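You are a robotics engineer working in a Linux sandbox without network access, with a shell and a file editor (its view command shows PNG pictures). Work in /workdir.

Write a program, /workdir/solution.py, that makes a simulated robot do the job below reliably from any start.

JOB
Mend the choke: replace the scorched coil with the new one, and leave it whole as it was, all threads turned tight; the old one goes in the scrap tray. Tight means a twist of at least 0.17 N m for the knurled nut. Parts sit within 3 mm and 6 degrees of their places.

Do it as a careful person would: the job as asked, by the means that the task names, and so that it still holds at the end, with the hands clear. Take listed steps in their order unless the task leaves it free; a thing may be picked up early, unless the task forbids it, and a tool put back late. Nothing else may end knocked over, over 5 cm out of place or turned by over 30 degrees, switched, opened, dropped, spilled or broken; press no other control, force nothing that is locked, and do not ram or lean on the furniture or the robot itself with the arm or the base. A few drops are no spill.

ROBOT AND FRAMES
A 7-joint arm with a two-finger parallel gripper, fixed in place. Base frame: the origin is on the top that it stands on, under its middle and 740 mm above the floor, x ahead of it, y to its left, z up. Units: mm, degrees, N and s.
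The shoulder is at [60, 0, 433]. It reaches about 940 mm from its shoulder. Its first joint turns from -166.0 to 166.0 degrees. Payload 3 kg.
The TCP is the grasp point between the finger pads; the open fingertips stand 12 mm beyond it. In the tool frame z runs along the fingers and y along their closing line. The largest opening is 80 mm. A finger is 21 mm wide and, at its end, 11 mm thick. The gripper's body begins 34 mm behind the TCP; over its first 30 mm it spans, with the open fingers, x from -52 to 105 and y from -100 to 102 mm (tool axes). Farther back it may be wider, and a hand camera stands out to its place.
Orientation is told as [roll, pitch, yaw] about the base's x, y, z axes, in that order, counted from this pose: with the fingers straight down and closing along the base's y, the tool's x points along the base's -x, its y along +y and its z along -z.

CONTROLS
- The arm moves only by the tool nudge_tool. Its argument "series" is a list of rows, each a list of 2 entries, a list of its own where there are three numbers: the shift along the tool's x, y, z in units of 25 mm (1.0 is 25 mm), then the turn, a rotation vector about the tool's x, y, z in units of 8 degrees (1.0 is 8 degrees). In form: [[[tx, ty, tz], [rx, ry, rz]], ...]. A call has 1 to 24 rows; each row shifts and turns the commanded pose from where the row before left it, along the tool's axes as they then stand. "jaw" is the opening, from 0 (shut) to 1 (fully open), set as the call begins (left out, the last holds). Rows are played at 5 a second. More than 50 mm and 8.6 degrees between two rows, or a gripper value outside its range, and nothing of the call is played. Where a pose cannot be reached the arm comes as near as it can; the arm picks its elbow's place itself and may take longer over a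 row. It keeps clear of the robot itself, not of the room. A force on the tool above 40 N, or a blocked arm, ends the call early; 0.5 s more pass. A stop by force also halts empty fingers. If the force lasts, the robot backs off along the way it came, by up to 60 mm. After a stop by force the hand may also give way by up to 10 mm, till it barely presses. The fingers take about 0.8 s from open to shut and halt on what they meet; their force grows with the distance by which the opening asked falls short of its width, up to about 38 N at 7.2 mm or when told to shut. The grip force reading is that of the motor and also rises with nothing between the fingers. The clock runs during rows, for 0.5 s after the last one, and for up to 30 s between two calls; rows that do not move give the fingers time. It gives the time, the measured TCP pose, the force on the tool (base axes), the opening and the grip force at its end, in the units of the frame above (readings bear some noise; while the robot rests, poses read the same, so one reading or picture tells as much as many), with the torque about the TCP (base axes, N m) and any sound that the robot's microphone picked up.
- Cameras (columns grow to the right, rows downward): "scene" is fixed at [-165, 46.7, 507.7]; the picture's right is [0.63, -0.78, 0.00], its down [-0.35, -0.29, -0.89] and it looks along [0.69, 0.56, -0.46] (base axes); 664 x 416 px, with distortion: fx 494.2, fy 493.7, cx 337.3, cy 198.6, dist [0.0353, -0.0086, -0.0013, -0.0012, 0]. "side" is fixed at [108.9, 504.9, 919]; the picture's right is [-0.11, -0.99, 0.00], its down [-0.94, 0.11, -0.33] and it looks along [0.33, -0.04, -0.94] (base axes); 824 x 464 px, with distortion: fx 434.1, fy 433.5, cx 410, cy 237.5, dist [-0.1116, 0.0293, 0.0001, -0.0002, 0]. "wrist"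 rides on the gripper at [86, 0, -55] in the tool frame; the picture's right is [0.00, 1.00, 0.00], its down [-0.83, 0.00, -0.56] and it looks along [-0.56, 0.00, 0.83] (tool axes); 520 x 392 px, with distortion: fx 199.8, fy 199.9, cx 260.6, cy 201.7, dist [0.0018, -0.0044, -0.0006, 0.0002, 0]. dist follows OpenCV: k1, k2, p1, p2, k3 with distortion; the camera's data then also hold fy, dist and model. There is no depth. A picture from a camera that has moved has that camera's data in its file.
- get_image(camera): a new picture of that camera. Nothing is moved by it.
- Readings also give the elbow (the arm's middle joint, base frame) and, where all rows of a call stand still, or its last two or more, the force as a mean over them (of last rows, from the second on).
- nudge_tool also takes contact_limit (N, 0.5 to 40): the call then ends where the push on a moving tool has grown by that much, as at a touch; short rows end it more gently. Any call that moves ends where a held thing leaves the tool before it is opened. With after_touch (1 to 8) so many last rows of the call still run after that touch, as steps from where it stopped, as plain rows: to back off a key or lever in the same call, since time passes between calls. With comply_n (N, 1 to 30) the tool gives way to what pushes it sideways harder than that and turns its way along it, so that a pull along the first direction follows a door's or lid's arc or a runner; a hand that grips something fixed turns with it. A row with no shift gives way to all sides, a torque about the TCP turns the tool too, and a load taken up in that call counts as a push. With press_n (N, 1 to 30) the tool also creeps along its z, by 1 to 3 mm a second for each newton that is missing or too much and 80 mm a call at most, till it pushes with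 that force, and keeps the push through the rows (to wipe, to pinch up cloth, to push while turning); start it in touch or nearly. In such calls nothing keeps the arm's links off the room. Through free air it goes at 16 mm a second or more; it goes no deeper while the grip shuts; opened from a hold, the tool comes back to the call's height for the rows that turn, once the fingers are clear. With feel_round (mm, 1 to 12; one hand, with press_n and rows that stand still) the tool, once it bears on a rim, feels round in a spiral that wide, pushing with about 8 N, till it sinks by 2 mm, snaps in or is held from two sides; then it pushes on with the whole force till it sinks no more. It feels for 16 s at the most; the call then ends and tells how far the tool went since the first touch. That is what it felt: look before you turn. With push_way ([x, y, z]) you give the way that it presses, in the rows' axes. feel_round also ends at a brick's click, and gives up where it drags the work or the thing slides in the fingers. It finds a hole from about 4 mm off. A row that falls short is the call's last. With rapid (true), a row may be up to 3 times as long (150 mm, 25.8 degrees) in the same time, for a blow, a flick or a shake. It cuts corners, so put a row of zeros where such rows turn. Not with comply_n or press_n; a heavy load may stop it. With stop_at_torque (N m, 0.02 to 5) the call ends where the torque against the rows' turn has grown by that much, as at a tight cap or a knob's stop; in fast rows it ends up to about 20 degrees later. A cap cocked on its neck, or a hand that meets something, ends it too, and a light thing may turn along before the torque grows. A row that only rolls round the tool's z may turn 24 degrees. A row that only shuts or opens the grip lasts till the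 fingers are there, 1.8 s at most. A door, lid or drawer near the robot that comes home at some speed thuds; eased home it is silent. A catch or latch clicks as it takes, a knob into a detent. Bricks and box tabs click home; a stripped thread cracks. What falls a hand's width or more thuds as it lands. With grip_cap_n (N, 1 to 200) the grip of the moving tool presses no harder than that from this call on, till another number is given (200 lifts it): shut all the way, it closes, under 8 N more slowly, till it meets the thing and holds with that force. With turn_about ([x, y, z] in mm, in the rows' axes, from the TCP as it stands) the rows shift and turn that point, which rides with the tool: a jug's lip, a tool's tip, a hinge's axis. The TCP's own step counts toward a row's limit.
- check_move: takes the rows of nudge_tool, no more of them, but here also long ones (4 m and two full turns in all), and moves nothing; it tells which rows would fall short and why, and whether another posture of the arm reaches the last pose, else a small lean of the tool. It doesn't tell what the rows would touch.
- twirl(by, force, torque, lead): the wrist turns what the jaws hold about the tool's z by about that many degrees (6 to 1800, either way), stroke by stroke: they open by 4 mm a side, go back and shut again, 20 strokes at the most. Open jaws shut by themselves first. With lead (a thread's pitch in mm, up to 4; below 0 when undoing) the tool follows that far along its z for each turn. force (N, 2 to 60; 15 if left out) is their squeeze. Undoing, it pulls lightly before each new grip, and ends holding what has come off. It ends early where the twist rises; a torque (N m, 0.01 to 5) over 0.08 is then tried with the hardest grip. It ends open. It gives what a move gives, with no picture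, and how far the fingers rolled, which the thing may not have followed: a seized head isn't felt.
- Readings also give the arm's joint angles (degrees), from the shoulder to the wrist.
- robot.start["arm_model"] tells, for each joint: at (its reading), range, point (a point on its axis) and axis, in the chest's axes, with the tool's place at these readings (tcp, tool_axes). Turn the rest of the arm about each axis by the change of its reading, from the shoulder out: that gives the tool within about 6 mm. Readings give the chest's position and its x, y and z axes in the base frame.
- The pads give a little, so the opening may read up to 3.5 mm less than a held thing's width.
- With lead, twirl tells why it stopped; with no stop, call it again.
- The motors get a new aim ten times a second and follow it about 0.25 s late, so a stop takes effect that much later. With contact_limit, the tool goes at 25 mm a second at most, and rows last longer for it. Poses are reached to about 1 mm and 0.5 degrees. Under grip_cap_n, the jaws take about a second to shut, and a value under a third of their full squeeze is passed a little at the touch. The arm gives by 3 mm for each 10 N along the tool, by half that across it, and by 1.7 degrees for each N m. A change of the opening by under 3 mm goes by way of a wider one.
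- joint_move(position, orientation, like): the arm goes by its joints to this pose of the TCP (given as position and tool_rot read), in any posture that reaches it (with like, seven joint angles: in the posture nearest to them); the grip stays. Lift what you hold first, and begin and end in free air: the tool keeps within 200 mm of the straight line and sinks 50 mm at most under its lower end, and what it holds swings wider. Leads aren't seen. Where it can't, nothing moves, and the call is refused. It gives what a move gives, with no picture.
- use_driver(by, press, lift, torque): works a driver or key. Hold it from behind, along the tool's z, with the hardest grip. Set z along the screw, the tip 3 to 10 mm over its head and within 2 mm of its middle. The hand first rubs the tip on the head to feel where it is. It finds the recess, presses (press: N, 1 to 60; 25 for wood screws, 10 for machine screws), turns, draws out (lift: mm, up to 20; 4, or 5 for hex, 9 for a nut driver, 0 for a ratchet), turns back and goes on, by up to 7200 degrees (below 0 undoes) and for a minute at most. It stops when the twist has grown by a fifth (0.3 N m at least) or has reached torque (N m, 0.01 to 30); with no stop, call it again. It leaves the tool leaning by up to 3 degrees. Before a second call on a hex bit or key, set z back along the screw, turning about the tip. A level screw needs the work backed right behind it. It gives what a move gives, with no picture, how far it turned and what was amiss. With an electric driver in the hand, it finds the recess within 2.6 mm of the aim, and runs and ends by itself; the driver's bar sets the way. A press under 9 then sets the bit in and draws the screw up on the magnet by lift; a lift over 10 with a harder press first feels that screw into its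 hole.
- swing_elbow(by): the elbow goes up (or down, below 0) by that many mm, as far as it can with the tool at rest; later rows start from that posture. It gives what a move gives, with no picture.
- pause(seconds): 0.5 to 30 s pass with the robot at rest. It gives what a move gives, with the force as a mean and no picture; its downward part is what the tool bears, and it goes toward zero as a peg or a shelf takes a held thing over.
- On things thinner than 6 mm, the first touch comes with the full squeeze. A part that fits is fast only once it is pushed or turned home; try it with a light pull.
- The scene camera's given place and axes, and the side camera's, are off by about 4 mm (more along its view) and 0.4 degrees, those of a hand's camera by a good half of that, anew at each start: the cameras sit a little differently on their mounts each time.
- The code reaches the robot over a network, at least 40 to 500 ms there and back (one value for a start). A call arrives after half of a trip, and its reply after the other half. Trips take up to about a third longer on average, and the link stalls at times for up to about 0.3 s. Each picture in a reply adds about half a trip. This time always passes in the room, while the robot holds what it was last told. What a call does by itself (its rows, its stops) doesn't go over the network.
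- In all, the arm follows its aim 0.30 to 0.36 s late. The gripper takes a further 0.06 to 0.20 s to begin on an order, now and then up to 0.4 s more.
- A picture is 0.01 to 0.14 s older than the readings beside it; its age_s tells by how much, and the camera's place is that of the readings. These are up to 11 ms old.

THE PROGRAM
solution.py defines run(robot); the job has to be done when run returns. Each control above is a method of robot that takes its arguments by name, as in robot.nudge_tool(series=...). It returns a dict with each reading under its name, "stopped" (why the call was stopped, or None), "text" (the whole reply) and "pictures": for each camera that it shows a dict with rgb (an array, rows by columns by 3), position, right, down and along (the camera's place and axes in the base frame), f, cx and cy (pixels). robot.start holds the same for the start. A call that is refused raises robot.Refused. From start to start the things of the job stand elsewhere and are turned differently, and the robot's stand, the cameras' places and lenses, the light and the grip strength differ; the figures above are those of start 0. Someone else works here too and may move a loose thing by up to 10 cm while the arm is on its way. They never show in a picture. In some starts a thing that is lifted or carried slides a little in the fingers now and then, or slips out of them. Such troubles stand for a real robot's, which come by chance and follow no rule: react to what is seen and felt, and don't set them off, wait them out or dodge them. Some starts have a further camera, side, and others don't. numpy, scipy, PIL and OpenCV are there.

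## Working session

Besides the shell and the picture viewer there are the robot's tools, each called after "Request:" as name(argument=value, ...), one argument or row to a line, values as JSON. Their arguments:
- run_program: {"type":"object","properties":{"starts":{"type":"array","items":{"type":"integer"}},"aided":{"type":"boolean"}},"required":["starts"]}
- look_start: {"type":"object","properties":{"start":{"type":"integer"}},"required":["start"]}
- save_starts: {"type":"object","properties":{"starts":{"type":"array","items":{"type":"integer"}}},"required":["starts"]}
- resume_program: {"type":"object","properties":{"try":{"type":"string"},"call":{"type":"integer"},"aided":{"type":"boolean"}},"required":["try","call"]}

Start 0 reads:
clock: 0.0
position: [121.4, 380.8, 334.3]
tool_rot: [0.0, 0.0, 0.0]
force: [0.1, 0.1, -1.1]
torque: [-0.03, 0.0, 0.03]
opening: 80.0
gripper_force: 0.0
joint angles: [78.6, -19.9, 2.3, 155.5, 1.1, 44.4, 79.9]
elbow: [53.2, -29.1, 758.9]
chest position: [-0.1, -0.0, 432.9]
chest axes: [[1.0, 0.0004, 0.0], [-0.0004, 1.0, 0.0], [0.0, 0.0, 1.0]]
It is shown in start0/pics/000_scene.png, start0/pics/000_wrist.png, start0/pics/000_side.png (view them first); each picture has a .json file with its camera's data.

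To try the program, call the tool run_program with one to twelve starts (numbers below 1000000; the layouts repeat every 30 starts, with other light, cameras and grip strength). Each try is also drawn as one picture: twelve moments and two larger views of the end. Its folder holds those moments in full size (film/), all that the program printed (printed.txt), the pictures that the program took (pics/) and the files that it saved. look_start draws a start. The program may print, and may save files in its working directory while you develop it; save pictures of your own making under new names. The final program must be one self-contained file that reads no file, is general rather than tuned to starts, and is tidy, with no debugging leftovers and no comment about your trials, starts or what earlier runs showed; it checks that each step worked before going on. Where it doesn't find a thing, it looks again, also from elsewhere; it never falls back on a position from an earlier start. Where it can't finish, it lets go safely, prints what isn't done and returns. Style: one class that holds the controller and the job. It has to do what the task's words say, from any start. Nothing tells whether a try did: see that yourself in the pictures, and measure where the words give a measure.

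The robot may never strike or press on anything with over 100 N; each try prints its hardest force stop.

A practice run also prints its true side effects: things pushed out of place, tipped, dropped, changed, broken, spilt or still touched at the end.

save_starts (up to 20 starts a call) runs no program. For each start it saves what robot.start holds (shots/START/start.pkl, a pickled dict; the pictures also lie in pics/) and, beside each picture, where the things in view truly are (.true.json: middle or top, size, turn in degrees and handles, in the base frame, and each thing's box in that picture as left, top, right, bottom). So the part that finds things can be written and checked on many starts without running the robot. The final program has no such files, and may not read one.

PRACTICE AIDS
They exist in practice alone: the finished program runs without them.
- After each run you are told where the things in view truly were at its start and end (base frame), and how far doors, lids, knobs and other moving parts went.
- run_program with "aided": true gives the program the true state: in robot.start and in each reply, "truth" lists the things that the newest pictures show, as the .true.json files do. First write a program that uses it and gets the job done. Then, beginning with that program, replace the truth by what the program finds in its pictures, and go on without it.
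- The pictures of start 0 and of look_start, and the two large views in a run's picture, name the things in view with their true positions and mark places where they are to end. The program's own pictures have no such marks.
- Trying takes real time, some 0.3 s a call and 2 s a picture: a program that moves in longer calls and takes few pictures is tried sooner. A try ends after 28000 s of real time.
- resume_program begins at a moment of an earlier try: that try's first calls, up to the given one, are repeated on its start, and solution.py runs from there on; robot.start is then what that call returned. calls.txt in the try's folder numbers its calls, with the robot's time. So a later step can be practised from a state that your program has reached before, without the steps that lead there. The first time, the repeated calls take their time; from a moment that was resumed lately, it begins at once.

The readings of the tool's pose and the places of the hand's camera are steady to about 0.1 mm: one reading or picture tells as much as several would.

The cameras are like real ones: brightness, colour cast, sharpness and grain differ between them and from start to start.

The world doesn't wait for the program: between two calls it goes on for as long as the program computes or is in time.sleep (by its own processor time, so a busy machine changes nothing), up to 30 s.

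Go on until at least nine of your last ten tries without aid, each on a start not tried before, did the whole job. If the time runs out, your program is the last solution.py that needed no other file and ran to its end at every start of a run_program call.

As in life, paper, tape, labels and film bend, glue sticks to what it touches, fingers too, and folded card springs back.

```bash
cd /workdir; ls -laR . | head -50; cat start0/pics/*.json
```

```text
.:
total 16
drwxr-xr-x  4 agent agent 4096 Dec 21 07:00 .
drwxr-xr-x 22 root  root  4096 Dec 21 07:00 ..
drwxr-xr-x  2 agent agent 4096 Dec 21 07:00 pics
drwxr-xr-x  3 agent agent 4096 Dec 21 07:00 start0

./pics:
total 8
drwxr-xr-x 2 agent agent 4096 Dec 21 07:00 .
drwxr-xr-x 4 agent agent 4096 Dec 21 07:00 ..

./start0:
total 12
drwxr-xr-x 3 agent agent 4096 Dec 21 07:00 .
drwxr-xr-x 4 agent agent 4096 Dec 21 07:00 ..
drwxr-xr-x 2 agent agent 4096 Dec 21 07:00 pics

./start0/pics:
total 1084
drwxr-xr-x 2 agent agent   4096 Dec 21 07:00 .
drwxr-xr-x 3 agent agent   4096 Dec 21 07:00 ..
-rw-r--r-- 1 agent agent    274 Jan  1  1970 000_scene.json
-rw-r--r-- 1 agent agent 336005 Jan  1  1970 000_scene.png
-rw-r--r-- 1 agent agent    275 Jan  1  1970 000_side.json
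-rw-r--r-- 1 agent agent 476591 Jan  1  1970 000_side.png
-rw-r--r-- 1 agent agent    268 Jan  1  1970 000_wrist.json
-rw-r--r-- 1 agent agent 268717 Jan  1  1970 000_wrist.png
{"position": [-165.0, 46.7, 507.7], "right": [0.6301, -0.7765, 0.0], "down": [-0.3549, -0.288, -0.8894], "along": [0.6906, 0.5604, -0.4571], "f": 494.2, "cx": 337.3, "cy": 198.6, "fy": 493.7, "dist": [0.0353, -0.0086, -0.0013, -0.0012, 0], "model": "radial", "age_s": 0.124}{"position": [108.9, 504.9, 919.0], "right": [-0.1126, -0.9936, 0.0], "down": [-0.9377, 0.1063, -0.3307], "along": [0.3286, -0.0373, -0.9437], "f": 434.1, "cx": 410.0, "cy": 237.5, "fy": 433.5, "dist": [-0.1116, 0.0293, 0.0001, -0.0002, 0], "model": "radial", "age_s": 0.121}{"position": [35.2, 380.1, 390.1], "right": [0.0004, 1.0, 0.0004], "down": [0.827, -0.0006, 0.5622], "along": [0.5622, 0.0001, -0.827], "f": 199.8, "cx": 260.6, "cy": 201.7, "fy": 199.9, "dist": [0.0018, -0.0044, -0.0006, 0.0002, 0], "model": "radial", "age_s": 0.125}
```

View /workdir/start0/pics/000_scene.png

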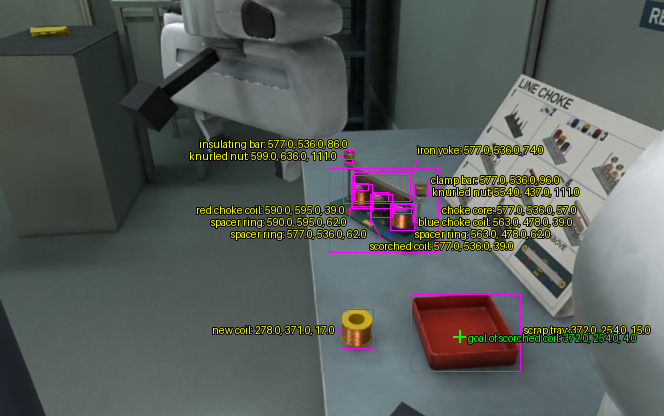

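View /workdir/start0/pics/000_wrist.png

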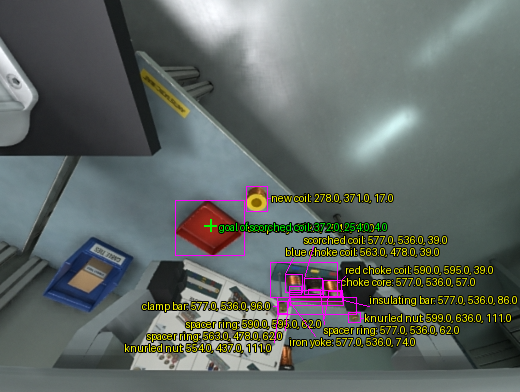

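View /workdir/start0/pics/000_side.png

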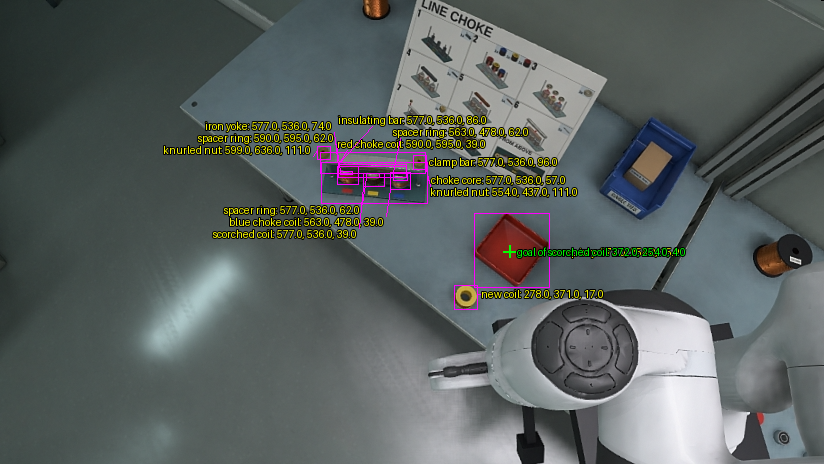

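Request:
save_starts(
  starts=[0,1,2,3,4,5,6,7,8,9,10,11,12,13,14,15,16,17,18,19],
)

```text
shots/0: start.pkl, pics/000_scene.true.json, pics/000_wrist.true.json, pics/000_side.true.json
shots/1: start.pkl, pics/000_scene.true.json, pics/000_wrist.true.json, pics/000_side.true.json
shots/2: start.pkl, pics/000_scene.true.json, pics/000_wrist.true.json, pics/000_side.true.json
shots/3: start.pkl, pics/000_scene.true.json, pics/000_wrist.true.json, pics/000_side.true.json
shots/4: start.pkl, pics/000_scene.true.json, pics/000_wrist.true.json, pics/000_side.true.json
shots/5: start.pkl, pics/000_scene.true.json, pics/000_wrist.true.json, pics/000_side.true.json
shots/6: start.pkl, pics/000_scene.true.json, pics/000_wrist.true.json, pics/000_side.true.json
shots/7: start.pkl, pics/000_scene.true.json, pics/000_wrist.true.json, pics/000_side.true.json
shots/8: start.pkl, pics/000_scene.true.json, pics/000_wrist.true.json, pics/000_side.true.json
shots/9: start.pkl, pics/000_scene.true.json, pics/000_wrist.true.json, pics/000_side.true.json
shots/10: start.pkl, pics/000_scene.true.json, pics/000_wrist.true.json, pics/000_side.true.json
shots/11: start.pkl, pics/000_scene.true.json, pics/000_wrist.true.json, pics/000_side.true.json
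shots/12: start.pkl, pics/000_scene.true.json, pics/000_wrist.true.json, pics/000_side.true.json
shots/13: start.pkl, pics/000_scene.true.json, pics/000_wrist.true.json, pics/000_side.true.json
shots/14: start.pkl, pics/000_scene.true.json, pics/000_wrist.true.json, pics/000_side.true.json
shots/15: start.pkl, pics/000_scene.true.json, pics/000_wrist.true.json, pics/000_side.true.json
shots/16: start.pkl, pics/000_scene.true.json, pics/000_wrist.true.json, pics/000_side.true.json
shots/17: start.pkl, pics/000_scene.true.json, pics/000_wrist.true.json, pics/000_side.true.json
shots/18: start.pkl, pics/000_scene.true.json, pics/000_wrist.true.json, pics/000_side.true.json
shots/19: start.pkl, pics/000_scene.true.json, pics/000_wrist.true.json, pics/000_side.true.json
```

```bash
cd /workdir; ls -R . | head -60; nproc; free -g; python3 -c "import cv2,scipy,numpy,sys;print(cv2.__version__,scipy.__version__,numpy.__version__,sys.version)"; pip list 2>/dev/null
```

```text
.:
pics
shots
start0

./pics:

./shots:
0
1
10
11
12
13
14
15
16
17
18
19
2
3
4
5
6
7
8
9

./shots/0:
pics
start.pkl

./shots/0/pics:
000_scene.json
000_scene.png
000_scene.true.json
000_side.json
000_side.png
000_side.true.json
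000_wrist.json
000_wrist.png
000_wrist.true.json

./shots/1:
pics
start.pkl

./shots/1/pics:
000_scene.json
000_scene.png
000_scene.true.json
000_side.json
000_side.png
000_side.true.json
000_wrist.json
000_wrist.png
000_wrist.true.json

./shots/10:
2
               total        used        free      shared  buff/cache   available
Mem:               3           0           3           0           0           3
Swap:              0           0           0
4.12.0 1.16.1 2.3.5 3.13.15 (main, Aug  5 2026, 12:25:43) [GCC 15.3.0]
```

Request:
save_starts(
  starts=[20,21,22,23,24,25,26,27,28,29],
)

```text
shots/20: start.pkl, pics/000_scene.true.json, pics/000_wrist.true.json, pics/000_side.true.json
shots/21: start.pkl, pics/000_scene.true.json, pics/000_wrist.true.json, pics/000_side.true.json
shots/22: start.pkl, pics/000_scene.true.json, pics/000_wrist.true.json, pics/000_side.true.json
shots/23: start.pkl, pics/000_scene.true.json, pics/000_wrist.true.json, pics/000_side.true.json
shots/24: start.pkl, pics/000_scene.true.json, pics/000_wrist.true.json, pics/000_side.true.json
shots/25: start.pkl, pics/000_scene.true.json, pics/000_wrist.true.json, pics/000_side.true.json
shots/26: start.pkl, pics/000_scene.true.json, pics/000_wrist.true.json, pics/000_side.true.json
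shots/27: start.pkl, pics/000_scene.true.json, pics/000_wrist.true.json, pics/000_side.true.json
shots/28: start.pkl, pics/000_scene.true.json, pics/000_wrist.true.json, pics/000_side.true.json
shots/29: start.pkl, pics/000_scene.true.json, pics/000_wrist.true.json, pics/000_side.true.json
```

```bash
cd /workdir; cat shots/0/pics/000_side.true.json; echo; python3 -c "
import pickle
s=pickle.load(open('shots/0/start.pkl','rb'))
for k,v in s.items():
    if k=='pictures':
        for c,p in v.items(): print(c,{a:(b if a!='rgb' else b.shape) for a,b in p.items()})
    else: print(k,v)
"
```

```text
{"time_s": 0.0, "things": [{"name": "choke core", "centre": [577.0, 536.0, 57.0], "size": [240.0, 84.0, 113.0], "yaw": -103.0, "tilt": 0, "foot_top_z": [0.0, 113.0], "box": [321, 162, 427, 203]}, {"name": "red choke coil", "centre": [590.0, 595.0, 39.0], "size": [44.0, 44.0, 34.0], "yaw": -103.0, "tilt": 0, "foot_top_z": [22.0, 56.0], "box": [337, 166, 358, 184]}, {"name": "spacer ring", "centre": [590.0, 595.0, 62.0], "size": [34.0, 34.0, 11.0], "yaw": -103.0, "tilt": 0, "foot_top_z": [56.0, 67.0], "box": [340, 171, 352, 174]}, {"name": "new coil", "centre": [278.0, 371.0, 17.0], "size": [44.0, 44.0, 34.0], "yaw": -122.0, "tilt": 0, "foot_top_z": [0.0, 34.0], "box": [454, 285, 477, 309]}, {"name": "spacer ring", "centre": [577.0, 536.0, 62.0], "size": [34.0, 34.0, 11.0], "yaw": -103.0, "tilt": 0, "foot_top_z": [56.0, 67.0], "box": [366, 173, 379, 177]}, {"name": "blue choke coil", "centre": [563.0, 478.0, 39.0], "size": [44.0, 44.0, 34.0], "yaw": -103.0, "tilt": 0, "foot_top_z": [22.0, 56.0], "box": [390, 172, 410, 189]}, {"name": "spacer ring", "centre": [563.0, 478.0, 62.0], "size": [34.0, 34.0, 11.0], "yaw": -103.0, "tilt": 0, "foot_top_z": [56.0, 67.0], "box": [393, 172,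 407, 180]}, {"name": "iron yoke", "centre": [577.0, 536.0, 74.0], "size": [150.0, 26.0, 14.0], "yaw": -103.0, "tilt": 0, "foot_top_z": [67.0, 81.0], "box": [338, 166, 406, 177]}, {"name": "insulating bar", "centre": [577.0, 536.0, 86.0], "size": [150.0, 22.0, 10.0], "yaw": -103.0, "tilt": 0, "foot_top_z": [81.0, 91.0], "box": [338, 164, 406, 173]}, {"name": "clamp bar", "centre": [577.0, 536.0, 96.0], "size": [226.0, 24.0, 10.0], "yaw": -103.0, "tilt": 0, "foot_top_z": [91.0, 101.0], "box": [320, 152, 425, 173]}, {"name": "knurled nut", "centre": [599.0, 636.0, 111.0], "size": [25.0, 25.0, 20.0], "yaw": -103.0, "tilt": 0, "foot_top_z": [101.0, 121.0], "box": [317, 146, 330, 159]}, {"name": "knurled nut", "centre": [554.0, 437.0, 111.0], "size": [25.0, 25.0, 20.0], "yaw": -103.0, "tilt": 0, "foot_top_z": [101.0, 121.0], "box": [413, 155, 426, 169]}, {"name": "scorched coil", "centre": [577.0, 536.0, 39.0], "size": [44.0, 44.0, 34.0], "yaw": -103.0, "tilt": 0, "foot_top_z": [22.0, 56.0], "box": [363, 173, 384, 186]}, {"name": "scrap tray", "top": [372.0, 254.0, 4.0], "size": [110.0, 110.0], "yaw": 44.0}, {"name": "scrap tray", "centre": [372.0, 254.0, 15.0], "size": [120.0, 120.0, 30.0], "yaw": 44.0, "tilt": 0, "foot_top_z": [0.0, 30.0], "box": [474, 213, 549, 287]}]}
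stopped None
text clock: 0.0
position: [121.4, 380.8, 334.3]
tool_rot: [0.0, 0.0, 0.0]
force: [0.1, 0.1, -1.1]
torque: [-0.03, 0.0, 0.03]
opening: 80.0
gripper_force: 0.0
joint angles: [78.6, -19.9, 2.3, 155.5, 1.1, 44.4, 79.9]
elbow: [53.2, -29.1, 758.9]
chest position: [-0.1, -0.0, 432.9]
chest axes: [[1.0, 0.0004, 0.0], [-0.0004, 1.0, 0.0], [0.0, 0.0, 1.0]]
clock 0.0
position [121.4, 380.8, 334.3]
tool_rot [0.0, 0.0, 0.0]
force [0.1, 0.1, -1.1]
torque [-0.03, 0.0, 0.03]
opening 80.0
gripper_force 0.0
joint angles [78.6, -19.9, 2.3, 155.5, 1.1, 44.4, 79.9]
elbow [53.2, -29.1, 758.9]
chest position [-0.1, -0.0, 432.9]
chest axes [[1.0, 0.0004, 0.0], [-0.0004, 1.0, 0.0], [0.0, 0.0, 1.0]]
scene {'position': array([-165. ,   46.7,  507.7]), 'right': array([ 0.6301, -0.7765,  0.    ]), 'down': array([-0.3549, -0.288 , -0.8894]), 'along': array([ 0.6906,  0.5604, -0.4571]), 'f': 494.2, 'cx': 337.3, 'cy': 198.6, 'fy': 493.7, 'dist': array([ 0.0353, -0.0086, -0.0013, -0.0012,  0.    ]), 'model': 'radial', 'age_s': 0.124, 'rgb': (416, 664, 3)}
wrist {'position': array([ 35.2, 380.1, 390.1]), 'right': array([4.e-04, 1.e+00, 4.e-04]), 'down': array([ 8.270e-01, -6.000e-04,  5.622e-01]), 'along': array([ 5.622e-01,  1.000e-04, -8.270e-01]), 'f': 199.8, 'cx': 260.6, 'cy': 201.7, 'fy': 199.9, 'dist': array([ 0.0018, -0.0044, -0.0006,  0.0002,  0.    ]), 'model': 'radial', 'age_s': 0.125, 'rgb': (392, 520, 3)}
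side {'position': array([108.9, 504.9, 919. ]), 'right': array([-0.1126, -0.9936,  0.    ]), 'down': array([-0.9377,  0.1063, -0.3307]), 'along': array([ 0.3286, -0.0373, -0.9437]), 'f': 434.1, 'cx': 410.0, 'cy': 237.5, 'fy': 433.5, 'dist': array([-1.116e-01,  2.930e-02,  1.000e-04, -2.000e-04,  0.000e+00]), 'model': 'radial', 'age_s': 0.121, 'rgb': (464, 824, 3)}
arm_model {'at': [78.59, -19.88, 2.32, 155.51, 1.13, 44.36, 79.95], 'range': [[-164.0, 164.0], [-99.0, 99.0], [-164.0, 164.0], [6.0, 174.0], [-164.0, 164.0], [-33.0, 179.0], [-209.0, 119.0]], 'point': [[60.0, 0.0, 0.0], [60.0, 0.0, 0.0], [38.7, -105.4, 297.2], [50.8, -28.7, 325.2], [106.2, 294.0, 108.4], [106.2, 294.0, 108.4], [121.6, 380.7, 1.4]], 'axis': [[0.0, 0.0, 1.0], [-0.9802, 0.1978, 0.0], [-0.0673, -0.3334, 0.9404], [-0.987, 0.1603, -0.0138], [0.1218, 0.6885, -0.7149], [-0.9847, 0.1743, 0.0001], [-0.0001, 0.0, -1.0]], 'slides': [False, False, False, False, False, False, False], 'tcp': [121.6, 380.7, -98.6], 'tool_axes': [[-1.0, -0.0003, 0.0001], [-0.0003, 1.0, 0.0], [-0.0001, 0.0, -1.0]]}
```

```bash
cd /workdir; cat > summ.py <<'E'
import json,glob,pickle,numpy as np
for s in range(30):
    st=pickle.load(open(f'shots/{s}/start.pkl','rb'))
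    T={}
    for f in glob.glob(f'shots/{s}/pics/*.true.json'):
        for t in json.load(open(f))['things']:
            if 'centre' in t: T[(t['name'],tuple(t['centre']))]=t
    print(s,list(st['pictures']),st['position'],st['tool_rot'],st['joint angles'], 'chest',st['chest position'])
    for c,p in st['pictures'].items(): print('    cam',c,p['position'],p['along'],p['f'],p['rgb'].shape)
    for (n,c),t in sorted(T.items()):
        if n in('spacer ring','knurled nut'):continue
        if n in ('iron yoke','insulating bar','clamp bar'): 
            print('   ',n,c[2],t['size'],end=';');continue
        print('   ',n,c,t['size'],t['yaw'])
    print('   ',[(n[:3],c[2],t['size']) for (n,c),t in T.items() if n in('spacer ring','knurled nut')])
E
python3 summ.py | head -150
```

```text
0 ['scene', 'wrist', 'side'] [121.4, 380.8, 334.3] [0.0, 0.0, 0.0] [78.6, -19.9, 2.3, 155.5, 1.1, 44.4, 79.9] chest [-0.1, -0.0, 432.9]
    cam scene [-165.    46.7  507.7] [ 0.6906  0.5604 -0.4571] 494.2 (416, 664, 3)
    cam wrist [ 35.2 380.1 390.1] [ 5.622e-01  1.000e-04 -8.270e-01] 199.8 (392, 520, 3)
    cam side [108.9 504.9 919. ] [ 0.3286 -0.0373 -0.9437] 434.1 (464, 824, 3)
    blue choke coil (563.0, 478.0, 39.0) [44.0, 44.0, 34.0] -103.0
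    choke core (577.0, 536.0, 57.0) [240.0, 84.0, 113.0] -103.0
    clamp bar 96.0 [226.0, 24.0, 10.0];    insulating bar 86.0 [150.0, 22.0, 10.0];    iron yoke 74.0 [150.0, 26.0, 14.0];    new coil (278.0, 371.0, 17.0) [44.0, 44.0, 34.0] -122.0
    red choke coil (590.0, 595.0, 39.0) [44.0, 44.0, 34.0] -103.0
    scorched coil (577.0, 536.0, 39.0) [44.0, 44.0, 34.0] -103.0
    scrap tray (372.0, 254.0, 15.0) [120.0, 120.0, 30.0] 44.0
    [('spa', 62.0, [34.0, 34.0, 11.0]), ('spa', 62.0, [34.0, 34.0, 11.0]), ('spa', 62.0, [34.0, 34.0, 11.0]), ('knu', 111.0, [25.0, 25.0, 20.0]), ('knu', 111.0, [25.0, 25.0, 20.0])]
1 ['scene', 'wrist', 'side'] [182.0, 501.8, 290.2] [0.0, 0.0, 0.0] [74.5, 6.5, 1.8, 133.4, -0.3, 40.1, 76.6] chest [-0.1, -0.0, 432.9]
    cam scene [ 695.3 1467.9  599.5] [-0.2229 -0.9017 -0.3705] 577.0 (416, 664, 3)
    cam wrist [ 96.9 502.  345.6] [ 5.636e-01 -1.000e-04 -8.261e-01] 199.8 (392, 520, 3)
    cam side [415.6 564.7 983.7] [ 0.0456 -0.1719 -0.9841] 457.7 (464, 824, 3)
    blue choke coil (455.0, 485.0, 39.0) [44.0, 44.0, 34.0] -151.0
    choke core (507.0, 514.0, 57.0) [240.0, 84.0, 113.0] -151.0
    clamp bar 96.0 [226.0, 24.0, 10.0];    insulating bar 86.0 [150.0, 22.0, 10.0];    iron yoke 74.0 [150.0, 26.0, 14.0];    new coil (313.0, 358.0, 17.0) [44.0, 44.0, 34.0] -62.0
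    red choke coil (560.0, 543.0, 39.0) [44.0, 44.0, 34.0] -151.0
    scorched coil (507.0, 514.0, 39.0) [44.0, 44.0, 34.0] -151.0
    scrap tray (389.0, 220.0, 15.0) [120.0, 120.0, 30.0] -150.0
    [('spa', 62.0, [34.0, 34.0, 11.0]), ('spa', 62.0, [34.0, 34.0, 11.0]), ('spa', 62.0, [34.0, 34.0, 11.0]), ('knu', 111.0, [25.0, 25.0, 20.0]), ('knu', 111.0, [25.0, 25.0, 20.0])]
2 ['scene', 'wrist', 'side'] [470.6, 11.1, 296.0] [0.0, 0.0, 0.0] [1.0, -10.3, 0.6, 153.1, 0.2, 37.2, 1.4] chest [0.0, -0.0, 433.1]
    cam scene [-373.1  409.4  527.9] [ 0.9077 -0.0361 -0.418 ] 577.0 (416, 664, 3)
    cam wrist [385.5  11.6 351.1] [ 5.613e-01  4.000e-04 -8.276e-01] 199.8 (392, 520, 3)
    cam side [ 151.9  476.1 1016.8] [ 0.3791 -0.0286 -0.9249] 511.5 (464, 824, 3)
    blue choke coil (590.0, 385.0, 39.0) [44.0, 44.0, 34.0] -100.0
    cable tie packet (534.0, -109.0, 30.0) [60.0, 95.0, 52.0] -139.0
    choke core (601.0, 444.0, 57.0) [240.0, 84.0, 113.0] -100.0
    clamp bar 96.0 [226.0, 24.0, 10.0];    insulating bar 86.0 [150.0, 22.0, 10.0];    iron yoke 74.0 [150.0, 26.0, 14.0];    new coil (356.0, 446.0, 17.0) [44.0, 44.0, 34.0] 36.0
    parts bin (520.0, -95.0, 45.0) [125.0, 200.0, 90.0] -135.0
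    red choke coil (611.0, 503.0, 39.0) [44.0, 44.0, 34.0] -100.0
    scorched coil (601.0, 444.0, 39.0) [44.0, 44.0, 34.0] -100.0
    [('spa', 62.0, [34.0, 34.0, 11.0]), ('spa', 62.0, [34.0, 34.0, 11.0]), ('spa', 62.0, [34.0, 34.0, 11.0]), ('knu', 111.0, [25.0, 25.0, 20.0]), ('knu', 111.0, [25.0, 25.0, 20.0])]
3 ['scene', 'wrist', 'side'] [269.7, 415.0, 323.5] [0.0, 0.0, 0.0] [60.7, -5.0, 2.5, 142.0, 0.3, 43.0, 63.0] chest [0.0, 0.1, 432.7]
    cam scene [ 721.8 1232.3  350.2] [-0.2984 -0.9355 -0.1891] 577.0 (416, 664, 3)
    cam wrist [184.5 415.  378.8] [ 0.5618 -0.0021 -0.8273] 199.8 (392, 520, 3)
    cam side [ 507.9  496.6 1016.9] [-0.0033 -0.0155 -0.9999] 578.7 (464, 824, 3)
    blue choke coil (570.0, 417.0, 39.0) [44.0, 44.0, 34.0] -140.0
    choke core (616.0, 456.0, 57.0) [240.0, 84.0, 113.0] -140.0
    clamp bar 96.0 [226.0, 24.0, 10.0];    insulating bar 86.0 [150.0, 22.0, 10.0];    iron yoke 74.0 [150.0, 26.0, 14.0];    new coil (406.0, 480.0, 17.0) [44.0, 44.0, 34.0] 140.0
    red choke coil (661.0, 495.0, 39.0) [44.0, 44.0, 34.0] -140.0
    scorched coil (616.0, 456.0, 39.0) [44.0, 44.0, 34.0] -140.0
    scrap tray (382.0, 326.0, 15.0) [120.0, 120.0, 30.0] 82.0
    [('spa', 62.0, [34.0, 34.0, 11.0]), ('spa', 62.0, [34.0, 34.0, 11.0]), ('spa', 62.0, [34.0, 34.0, 11.0]), ('knu', 111.0, [25.0, 25.0, 20.0]), ('knu', 111.0, [25.0, 25.0, 20.0])]
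4 ['scene', 'wrist', 'side'] [478.2, -82.9, 333.2] [0.0, 0.0, 0.0] [5.7, -13.0, -17.3, 148.5, -5.5, 44.1, -7.1] chest [-0.0, 0.0, 433.2]
    cam scene [ 975.1 -616.4  393.5] [-0.5771  0.7406 -0.3441] 577.0 (416, 664, 3)
    cam wrist [392.4 -82.3 388.7] [ 5.622e-01  2.000e-04 -8.270e-01] 199.8 (392, 520, 3)
    cam side [ 411.3  368.2 1295.8] [ 0.0971 -0.293  -0.9512] 578.7 (464, 824, 3)
    blue choke coil (387.0, 90.0, 39.0) [44.0, 44.0, 34.0] 43.0
    choke core (343.0, 49.0, 57.0) [240.0, 84.0, 113.0] 43.0
    clamp bar 96.0 [226.0, 24.0, 10.0];    insulating bar 86.0 [150.0, 22.0, 10.0];    iron yoke 74.0 [150.0, 26.0, 14.0];    new coil (579.0, 32.0, 17.0) [44.0, 44.0, 34.0] 33.0
    red choke coil (299.0, 8.0, 39.0) [44.0, 44.0, 34.0] 43.0
    scorched coil (343.0, 49.0, 39.0) [44.0, 44.0, 34.0] 43.0
    [('spa', 62.0, [34.0, 34.0, 11.0]), ('spa', 62.0, [34.0, 34.0, 11.0]), ('spa', 62.0, [34.0, 34.0, 11.0]), ('knu', 111.0, [25.0, 25.0, 20.0]), ('knu', 111.0, [25.0, 25.0, 20.0])]
5 ['scene', 'wrist', 'side'] [132.0, 364.2, 354.4] [0.0, 0.0, 0.0] [77.0, -25.1, 1.9, 156.6, 1.1, 48.5, 78.0] chest [0.1, -0.1, 432.9]
    cam scene [ 706.9 1264.7  405. ] [-0.1864 -0.9525 -0.2407] 577.0 (416, 664, 3)
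    cam wrist [ 45.7 363.8 409.6] [ 5.632e-01 -6.000e-04 -8.264e-01] 199.8 (392, 520, 3)
    cam side [ 440.3  479.7 1084.1] [ 0.0795 -0.0796 -0.9937] 430.1 (464, 824, 3)
    blue choke coil (530.0, 411.0, 39.0) [44.0, 44.0, 34.0] -139.0
    choke core (575.0, 450.0, 57.0) [240.0, 84.0, 113.0] -139.0
    clamp bar 96.0 [226.0, 24.0, 10.0];    insulating bar 86.0 [150.0, 22.0, 10.0];    iron yoke 74.0 [150.0, 26.0, 14.0];    new coil (372.0, 396.0, 17.0) [44.0, 44.0, 34.0] -15.0
    red choke coil (621.0, 489.0, 39.0) [44.0, 44.0, 34.0] -139.0
    scorched coil (575.0, 450.0, 39.0) [44.0, 44.0, 34.0] -139.0
    [('spa', 62.0, [34.0, 34.0, 11.0]), ('spa', 62.0, [34.0, 34.0, 11.0]), ('spa', 62.0, [34.0, 34.0, 11.0]), ('knu', 111.0, [25.0, 25.0, 20.0]), ('knu', 111.0, [25.0, 25.0, 20.0])]
6 ['scene', 'wrist', 'side'] [324.3, 275.1, 314.0] [0.0, 0.0, 0.0] [43.2, -18.0, 3.0, 157.4, 1.4, 40.6, 45.0] chest [-0.2, -0.0, 433.0]
    cam scene [-262.6  343.1  518.5] [ 0.9031  0.0418 -0.4273] 571.6 (416, 664, 3)
    cam wrist [238.2 275.  369.4] [ 5.623e-01  4.000e-04 -8.269e-01] 199.8 (392, 520, 3)
    cam side [263.6 648.2 955.9] [ 0.2458 -0.2481 -0.937 ] 485.0 (464, 824, 3)
    blue choke coil (595.0, 398.0, 39.0) [44.0, 44.0, 34.0] -132.0
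    choke core (636.0, 442.0, 57.0) [240.0, 84.0, 113.0] -132.0
    clamp bar 96.0 [226.0, 24.0, 10.0];    insulating bar 86.0 [150.0, 22.0, 10.0];    iron yoke 74.0 [150.0, 26.0, 14.0];    new coil (324.0, 341.0, 17.0) [44.0, 44.0, 34.0] -102.0
    red choke coil (676.0, 486.0, 39.0) [44.0, 44.0, 34.0] -132.0
    scorched coil (636.0, 442.0, 39.0) [44.0, 44.0, 34.0] -132.0
    scrap tray (459.0, 303.0, 15.0) [120.0, 120.0, 30.0] -116.0
    [('spa', 62.0, [34.0, 34.0, 11.0]), ('spa', 62.0, [34.0, 34.0, 11.0]), ('spa', 62.0, [34.0, 34.0, 11.0]), ('knu', 111.0, [25.0, 25.0, 20.0]), ('knu', 111.0, [25.0, 25.0, 20.0])]
7 ['scene', 'wrist', 'side'] [404.5, -227.5, 388.7] [0.0, 0.0, 0.0] [-4.8, -23.0, -27.9, 146.6, -13.0, 54.6, -23.2] chest [0.0, 0.2, 433.0]
    cam scene [1541.9  231.8  678.1] [-0.884  -0.1925 -0.4261] 577.0 (416, 664, 3)
    cam wrist [ 319.4 -227.6  444.1] [ 5.632e-01 -3.000e-04 -8.264e-01] 199.8 (392, 520, 3)
    cam side [ 559.1   28.2 1039.5] [-0.0834  0.014  -0.9964] 472.4 (464, 824, 3)
    blue choke coil (623.0, -78.0, 39.0) [44.0, 44.0, 34.0] -140.0
    choke core (669.0, -39.0, 57.0) [240.0, 84.0, 113.0] -140.0
    clamp bar 96.0 [226.0, 24.0, 10.0];    insulating bar 86.0 [150.0, 22.0, 10.0];    iron yoke 74.0 [150.0, 26.0, 14.0];    leaflet (583.0, -306.0, 133.0) [420.0, 193.0, 265.0] 178.0
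    new coil (379.0, 51.0, 17.0) [44.0, 44.0, 34.0] -1.0
    red choke coil (714.0, 0.0, 39.0) [44.0, 44.0, 34.0] -140.0
    scorched coil (669.0, -39.0, 39.0) [44.0, 44.0, 34.0] -140.0
    scrap tray (204.0, -131.0, 15.0) [120.0, 120.0, 30.0] -164.0
    [('spa', 62.0, [34.0, 34.0, 11.0]), ('spa', 62.0, [34.0, 34.0, 11.0]), ('spa', 62.0, [34.0, 34.0, 11.0]), ('knu', 111.0, [25.0, 25.0, 20.0]), ('knu', 111.0, [25.0, 25.0, 20.0])]
8 ['scene', 'wrist', 'side'] [516.3, 216.4, 329.1] [0.0, 0.0, 0.0] [24.2, 0.7, 1.1, 134.1, 0.0, 45.2, 25.4] chest [0.0, -0.2, 433.0]
    cam scene [ 711.9 1174.1  356.1] [-0.3224 -0.9233 -0.2089] 577.0 (416, 664, 3)
    cam wrist [431.1 216.4 384.4] [ 5.619e-01  8.000e-04 -8.272e-01] 199.8 (392, 520, 3)
    cam side [155.5 485.5 926.8] [ 0.3326 -0.0711 -0.9404] 467.3 (464, 824, 3)
    blue choke coil (614.0, 393.0, 39.0) [44.0, 44.0, 34.0] -78.0
    choke core (601.0, 452.0, 57.0) [240.0, 84.0, 113.0] -78.0
    clamp bar 96.0 [226.0, 24.0, 10.0];    insulating bar 86.0 [150.0, 22.0, 10.0];    iron yoke 74.0 [150.0, 26.0, 14.0];    leaflet (739.0, 207.0, 133.0) [420.0, 193.0, 265.0] -125.0
    new coil (368.0, 406.0, 17.0) [44.0, 44.0, 34.0] -99.0
    red choke coil (589.0, 511.0, 39.0) [44.0, 44.0, 34.0] -78.0
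    scorched coil (601.0, 452.0, 39.0) [44.0, 44.0, 34.0] -78.0
    scrap tray (444.0, 254.0, 15.0) [120.0, 120.0, 30.0] -108.0
    [('spa', 62.0, [34.0, 34.0, 11.0]), ('spa', 62.0, [34.0, 34.0, 11.0]), ('spa', 62.0, [34.0, 34.0, 11.0]), ('knu', 111.0, [25.0, 25.0, 20.0]), ('knu', 111.0, [25.0, 25.0, 20.0])]
9 ['scene', 'wrist', 'side'] [43.2, 538.4, 314.7] [0.0, 0.0, 0.0] [98.1, 7.2, -6.4, 128.0, 1.2, 44.8, 91.0] chest [0.1, -0.2, 433.0]
    cam scene [1081.5 1057.1  457.6] [-0.6366 -0.6866 -0.3512] 577.0 (416, 664, 3)
    cam wrist [-42.6 539.2 370.6] [ 0.5623  0.     -0.8268] 199.8 (392, 520, 3)
    cam side [ 192.9  611.7 1031.6] [ 0.3542 -0.0692 -0.9326] 485.1 (464, 824, 3)
    blue choke coil (576.0, 479.0, 39.0) [44.0, 44.0, 34.0] -97.0
    choke core (583.0, 538.0, 57.0) [240.0, 84.0, 113.0] -97.0
    clamp bar 96.0 [226.0, 24.0, 10.0];    insulating bar 86.0 [150.0, 22.0, 10.0];    iron yoke 74.0 [150.0, 26.0, 14.0];    new coil (335.0, 443.0, 17.0) [44.0, 44.0, 34.0] -53.0
    red choke coil (590.0, 598.0, 39.0) [44.0, 44.0, 34.0] -97.0
    scorched coil (583.0, 538.0, 39.0) [44.0, 44.0, 34.0] -97.0
    [('spa', 62.0, [34.0, 34.0, 11.0]), ('spa', 62.0, [34.0, 34.0, 11.0]), ('spa', 62.0, [34.0, 34.0, 11.0]), ('knu', 111.0, [25.0, 25.0, 20.0]), ('knu', 111.0, [25.0, 25.0, 20.0])]
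10 ['scene', 'wrist', 'side'] [207.7, 323.4, 396.2] [0.0, 0.0, 0.0] [64.1, -32.3, 1.3, 155.5, 0.9, 56.8, 64.7] chest [-0.0, -0.0, 433.0]
    cam scene [-354.4  481.2  369.7] [ 0.9778 -0.0174 -0.209 ] 577.0 (416, 664, 3)
    cam wrist [121.6 323.8 451.2] [ 5.626e-01  6.000e-04 -8.268e-01] 199.8 (392, 520, 3)
    cam side [ 489.7  614.8 1024.5] [ 0.013  -0.1895 -0.9818] 525.7 (464, 824, 3)
    blue choke coil (668.0, 445.0, 39.0) [44.0, 44.0, 34.0] -84.0
    choke core (662.0, 504.0, 57.0) [240.0, 84.0, 113.0] -84.0
    clamp bar 96.0 [226.0, 24.0, 10.0];    insulating bar 86.0 [150.0, 22.0, 10.0];    iron yoke 74.0 [150.0, 26.0, 14.0];    new coil (369.0, 449.0, 17.0) [44.0, 44.0, 34.0] 88.0
    red choke coil (655.0, 564.0, 39.0) [44.0, 44.0, 34.0] -84.0
    scorched coil (662.0, 504.0, 39.0) [44.0, 44.0, 34.0] -84.0
    [('spa', 62.0, [34.0, 34.0, 11.0]), ('spa', 62.0, [34.0, 34.0, 11.0]), ('spa', 62.0, [34.0, 34.0, 11.0]), ('knu', 111.0, [25.0, 25.0, 20.0]), ('knu', 111.0, [25.0, 25.0, 20.0])]
11 ['scene', 'wrist', 'side'] [114.9, 501.7, 302.4] [0.0, 0.0, 0.0] [82.7, 3.4, 1.1, 135.3, -0.1, 41.2, 83.8] chest [-0.1, -0.2, 432.9]
    cam scene [ 746.9 1149.9  331.3] [-0.3737 -0.9127 -0.1654] 577.0 (416, 664, 3)
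    cam wrist [ 28.2 501.8 357. ] [ 5.617e-01  4.000e-04 -8.273e-01] 199.8 (392, 520, 3)
    cam side [510.8 685.8 955.5] [-0.1158 -0.4123 -0.9037] 578.7 (464, 824, 3)
    blue choke coil (538.0, 393.0, 39.0) [44.0, 44.0, 34.0] -169.0
    choke core (597.0, 405.0, 57.0) [240.0, 84.0, 113.0] -169.0
    clamp bar 96.0 [226.0, 24.0, 10.0];    insulating bar 86.0 [150.0, 22.0, 10.0];    iron yoke 74.0 [150.0, 26.0, 14.0];    new coil (373.0, 417.0, 17.0) [44.0, 44.0, 34.0] -22.0
    red choke coil (656.0, 417.0, 39.0) [44.0, 44.0, 34.0] -169.0
    scorched coil (597.0, 405.0, 39.0) [44.0, 44.0, 34.0] -169.0
    [('spa', 62.0, [34.0, 34.0, 11.0]), ('spa', 62.0, [34.0, 34.0, 11.0]), ('spa', 62.0, [34.0, 34.0, 11.0]), ('knu', 111.0, [25.0, 25.0, 20.0]), ('knu', 111.0, [25.0, 25.0, 20.0])]
12 ['scene', 'wrist', 'side'] [-286.3, 327.4, 396.9] [0.0, 0.0, 0.0] [65.1, -26.7, 67.2, 133.8, 28.4, 60.5, 115.0] chest [0.0, -0.0, 433.0]
    cam scene [-1071.9  1223.8   427.2] [ 0.8418 -0.5119 -0.1712] 577.0 (416, 664, 3)
    cam wrist [-371.2  328.   452.4] [ 5.613e-01  8.000e-04 -8.277e-01] 199.8 (392, 520, 3)
    cam side [ 106.8  665.6 1101.5] [-0.0592 -0.0777 -0.9952] 423.1 (464, 824, 3)
    blue choke coil (24.0, 676.0, 39.0) [44.0, 44.0, 34.0] -118.0
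    choke core (52.0, 729.0, 57.0) [240.0, 84.0, 113.0] -118.0
    clamp bar 96.0 [226.0, 24.0, 10.0];    insulating bar 86.0 [150.0, 22.0, 10.0];    iron yoke 74.0 [150.0, 26.0, 14.0];    new coil (13.0, 549.0, 17.0) [44.0, 44.0, 34.0] -30.0
    red choke coil (80.0, 782.0, 39.0) [44.0, 44.0, 34.0] -118.0
    scorched coil (52.0, 729.0, 39.0) [44.0, 44.0, 34.0] -118.0
    [('spa', 62.0, [34.0, 34.0, 11.0]), ('spa', 62.0, [34.0, 34.0, 11.0]), ('spa', 62.0, [34.0, 34.0, 11.0]), ('knu', 111.0, [25.0, 25.0, 20.0]), ('knu', 111.0, [25.0, 25.0, 20.0])]
13 ['scene', 'wrist', 'side'] [146.7, 383.4, 309.1] [0.0, 0.0, 0.1] [76.2, -15.2, 1.1, 155.6, 0.4, 39.6, 76.9] chest [-0.1, -0.1, 433.2]
    cam scene [-402.   347.8  345.8] [ 0.9638  0.1208 -0.2377] 577.0 (416, 664, 3)
    cam wrist [ 61.5 383.7 364.5] [ 5.620e-01  8.000e-04 -8.271e-01] 199.8 (392, 520, 3)
    cam side [ 263.4  613.4 1027.4] [ 0.216  -0.1809 -0.9595] 468.2 (464, 824, 3)
    blue choke coil (574.0, 365.0, 39.0) [44.0, 44.0, 34.0] -82.0
    choke core (565.0, 424.0, 57.0) [240.0, 84.0, 113.0] -82.0
    clamp bar 96.0 [226.0, 24.0, 10.0];    insulating bar 86.0 [150.0, 22.0, 10.0];    iron yoke 74.0 [150.0, 26.0, 14.0];    new coil (346.0, 407.0, 17.0) [44.0, 44.0, 34.0] 94.0
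    red choke coil (557.0, 484.0, 39.0) [44.0, 44.0, 34.0] -82.0
    scorched coil (565.0, 424.0, 39.0) [44.0, 44.0, 34.0] -82.0
    scrap tray (411.0, 243.0, 15.0) [120.0, 120.0, 30.0] -114.0Traceback (most recent call last):
  File "/workdir/summ.py", line 8, in <module>
    print(s,list(st['pictures']),st['position'],st['tool_rot'],st['joint angles'], 'chest',st['chest position'])
    ~~~~~^^^^^^^^^^^^^^^^^^^^^^^^^^^^^^^^^^^^^^^^^^^^^^^^^^^^^^^^^^^^^^^^^^^^^^^^^^^^^^^^^^^^^^^^^^^^^^^^^^^^^^^
BrokenPipeError: [Errno 32] Broken pipe
```

```bash
cd /workdir; cat > summ.py <<'E'
import json,glob,pickle,numpy as np
for s in range(30):
    st=pickle.load(open(f'shots/{s}/start.pkl','rb'))
    T={};seen={}
    for f in glob.glob(f'shots/{s}/pics/*.true.json'):
        for t in json.load(open(f))['things']:
            if 'centre' in t: T[t['name']]=t; seen.setdefault(t['name'],set()).add(f.split('_')[-1][:2])
    def d(n):
        if n not in T: return n+' ??'
        t=T[n];return f"{n[:5]} {[int(x) for x in t['centre'][:2]]} {t['yaw']:.0f} {''.join(sorted(seen[n]))}"
    c=T['choke core']['centre']; sc=T['scorched coil']['centre']
    print(s,len(st['pictures']),[int(x) for x in st['position']],'|',d('choke core'),int(np.hypot(c[0]-60,c[1])),int(np.hypot(c[0]-sc[0],c[1]-sc[1])),'|',d('new coil'),'|',d('scrap tray'),'|',d('leaflet'),[n for n in T if n not in 'choke core,new coil,scrap tray,leaflet,spacer ring,knurled nut,iron yoke,insulating bar,clamp bar,red choke coil,blue choke coil,scorched coil'.split(',')])
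E
python3 summ.py
python3 - <<'E'
import cv2,numpy as np
for cam in ['scene','side','wrist']:
  for k in range(3):
    ims=[]
    for s in range(k*10,k*10+10):
        im=cv2.imread(f'shots/{s}/pics/000_{cam}.png')
        if im is None: im=np.zeros((416,664,3),np.uint8)
        im=cv2.resize(im,(664,416)); cv2.putText(im,str(s),(5,25),0,1,(0,255,255),2); ims.append(im)
    ims+= [ims[0]*0]*2
    cv2.imwrite(f'/tmp/m_{cam}{k}.jpg',np.vstack([np.hstack(ims[i*3:i*3+3]) for i in range(4)]))
E
```

```text
0 3 [121, 380, 334] | choke [577, 536] -103 scsiwr 744 0 | new c [278, 371] -122 scsiwr | scrap [372, 254] 44 scsiwr | leaflet ?? []
1 3 [182, 501, 290] | choke [507, 514] -151 scsiwr 681 0 | new c [313, 358] -62 scsiwr | scrap [389, 220] -150 scsiwr | leaflet ?? []
2 3 [470, 11, 296] | choke [601, 444] -100 scsiwr 699 0 | new c [356, 446] 36 scsiwr | scrap tray ?? | leaflet ?? ['parts bin', 'cable tie packet']
3 3 [269, 415, 323] | choke [616, 456] -140 scsiwr 719 0 | new c [406, 480] 140 scsiwr | scrap [382, 326] 82 scsiwr | leaflet ?? []
4 3 [478, -82, 333] | choke [343, 49] 43 scsiwr 287 0 | new c [579, 32] 33 scsiwr | scrap tray ?? | leaflet ?? []
5 3 [132, 364, 354] | choke [575, 450] -139 scsiwr 683 0 | new c [372, 396] -15 scsiwr | scrap tray ?? | leaflet ?? []
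6 3 [324, 275, 314] | choke [636, 442] -132 scsiwr 726 0 | new c [324, 341] -102 scsiwr | scrap [459, 303] -116 scsiwr | leaflet ?? []
7 3 [404, -227, 388] | choke [669, -39] -140 scsiwr 610 0 | new c [379, 51] -1 scsiwr | scrap [204, -131] -164 scsiwr | leafl [583, -306] 178 scsiwr []
8 3 [516, 216, 329] | choke [601, 452] -78 scsiwr 704 0 | new c [368, 406] -99 scsiwr | scrap [444, 254] -108 scsiwr | leafl [739, 207] -125 scsiwr []
9 3 [43, 538, 314] | choke [583, 538] -97 scsiwr 750 0 | new c [335, 443] -53 scsiwr | scrap tray ?? | leaflet ?? []
10 3 [207, 323, 396] | choke [662, 504] -84 scsiwr 785 0 | new c [369, 449] 88 scsiwr | scrap tray ?? | leaflet ?? []
11 3 [114, 501, 302] | choke [597, 405] -169 scsiwr 672 0 | new c [373, 417] -22 scsiwr | scrap tray ?? | leaflet ?? []
12 3 [-286, 327, 396] | choke [52, 729] -118 scsiwr 729 0 | new c [13, 549] -30 scsiwr | scrap tray ?? | leaflet ?? []
13 3 [146, 383, 309] | choke [565, 424] -82 scsiwr 659 0 | new c [346, 407] 94 scsiwr | scrap [411, 243] -114 scsiwr | leaflet ?? []
14 3 [421, 239, 383] | choke [555, 515] -139 scsiwr 714 0 | new c [392, 404] -103 scsiwr | scrap [340, 289] -131 scsiwr | leaflet ?? []
15 3 [241, 397, 319] | choke [619, 471] -136 scsiwr 730 0 | new c [407, 403] 70 scsiwr | scrap [460, 247] -133 scsiwr | leaflet ?? []
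16 3 [197, 391, 299] | choke [644, 508] -124 scsiwr 774 0 | new c [431, 401] 175 scsiwr | scrap [375, 219] -163 scsiwr | leaflet ?? []
17 3 [228, 427, 309] | choke [590, 374] -116 scsiwr 648 0 | new c [352, 460] -96 scsiwr | scrap [346, 246] -151 scsiwr | leaflet ?? []
18 3 [175, 476, 301] | choke [589, 429] -100 scsiwr 681 0 | new c [293, 370] 114 scsiwr | scrap [407, 282] -124 scsiwr | leaflet ?? []
19 3 [75, 400, 331] | choke [241, 380] 69 scsiwr 420 0 | new c [555, 489] -54 scsiwr | scrap tray ?? | leafl [63, 530] 41 scsiwr []
20 3 [191, 478, 306] | choke [593, 497] -111 scsiwr 728 0 | new c [317, 393] 84 scsiwr | scrap [433, 288] -171 scsiwr | leaflet ?? []
21 3 [172, 493, 372] | choke [557, 432] -148 scsiwr 658 0 | new c [388, 455] -112 scsiwr | scrap tray ?? | leaflet ?? []
22 3 [505, 150, 365] | choke [603, 461] -100 scsiwr 712 0 | new c [280, 389] 125 scsiwr | scrap [402, 273] -90 scsiwr | leafl [672, 195] -133 scsiwr []
23 3 [468, 126, 358] | choke [551, 529] -173 scsiwr 721 0 | new c [506, 323] -68 scsiwr | scrap [358, 211] -58 scsiwr | leafl [721, 239] -125 scsiwr []
24 3 [447, 231, 304] | choke [579, 463] -134 scsiwr 695 0 | new c [364, 409] 28 scsiwr | scrap [427, 217] -135 scsiwr | leaflet ?? ['parts bin']
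25 3 [208, 428, 388] | choke [560, 490] 166 scsiwr 700 0 | new c [284, 288] 9 scsiwr | scrap tray ?? | leaflet ?? []
26 3 [45, 379, 330] | choke [546, 435] -100 scsiwr 652 0 | new c [250, 317] -180 scsiwr | scrap tray ?? | leaflet ?? []
27 3 [196, 522, 311] | choke [234, 280] 4 scsiwr 329 0 | new c [456, 444] -26 scsiwr | scrap [424, 587] -158 scsiwr | leafl [36, 582] 46 scsiwr []
28 3 [62, 555, 396] | choke [557, 455] -153 scsiwr 673 0 | new c [293, 360] 110 scsiwr | scrap tray ?? | leaflet ?? []
29 3 [493, 86, 337] | choke [627, 400] -155 scsiwr 693 0 | new c [346, 424] -174 scsiwr | scrap [488, 188] -96 scsiwr | leaflet ?? ['parts bin']
```

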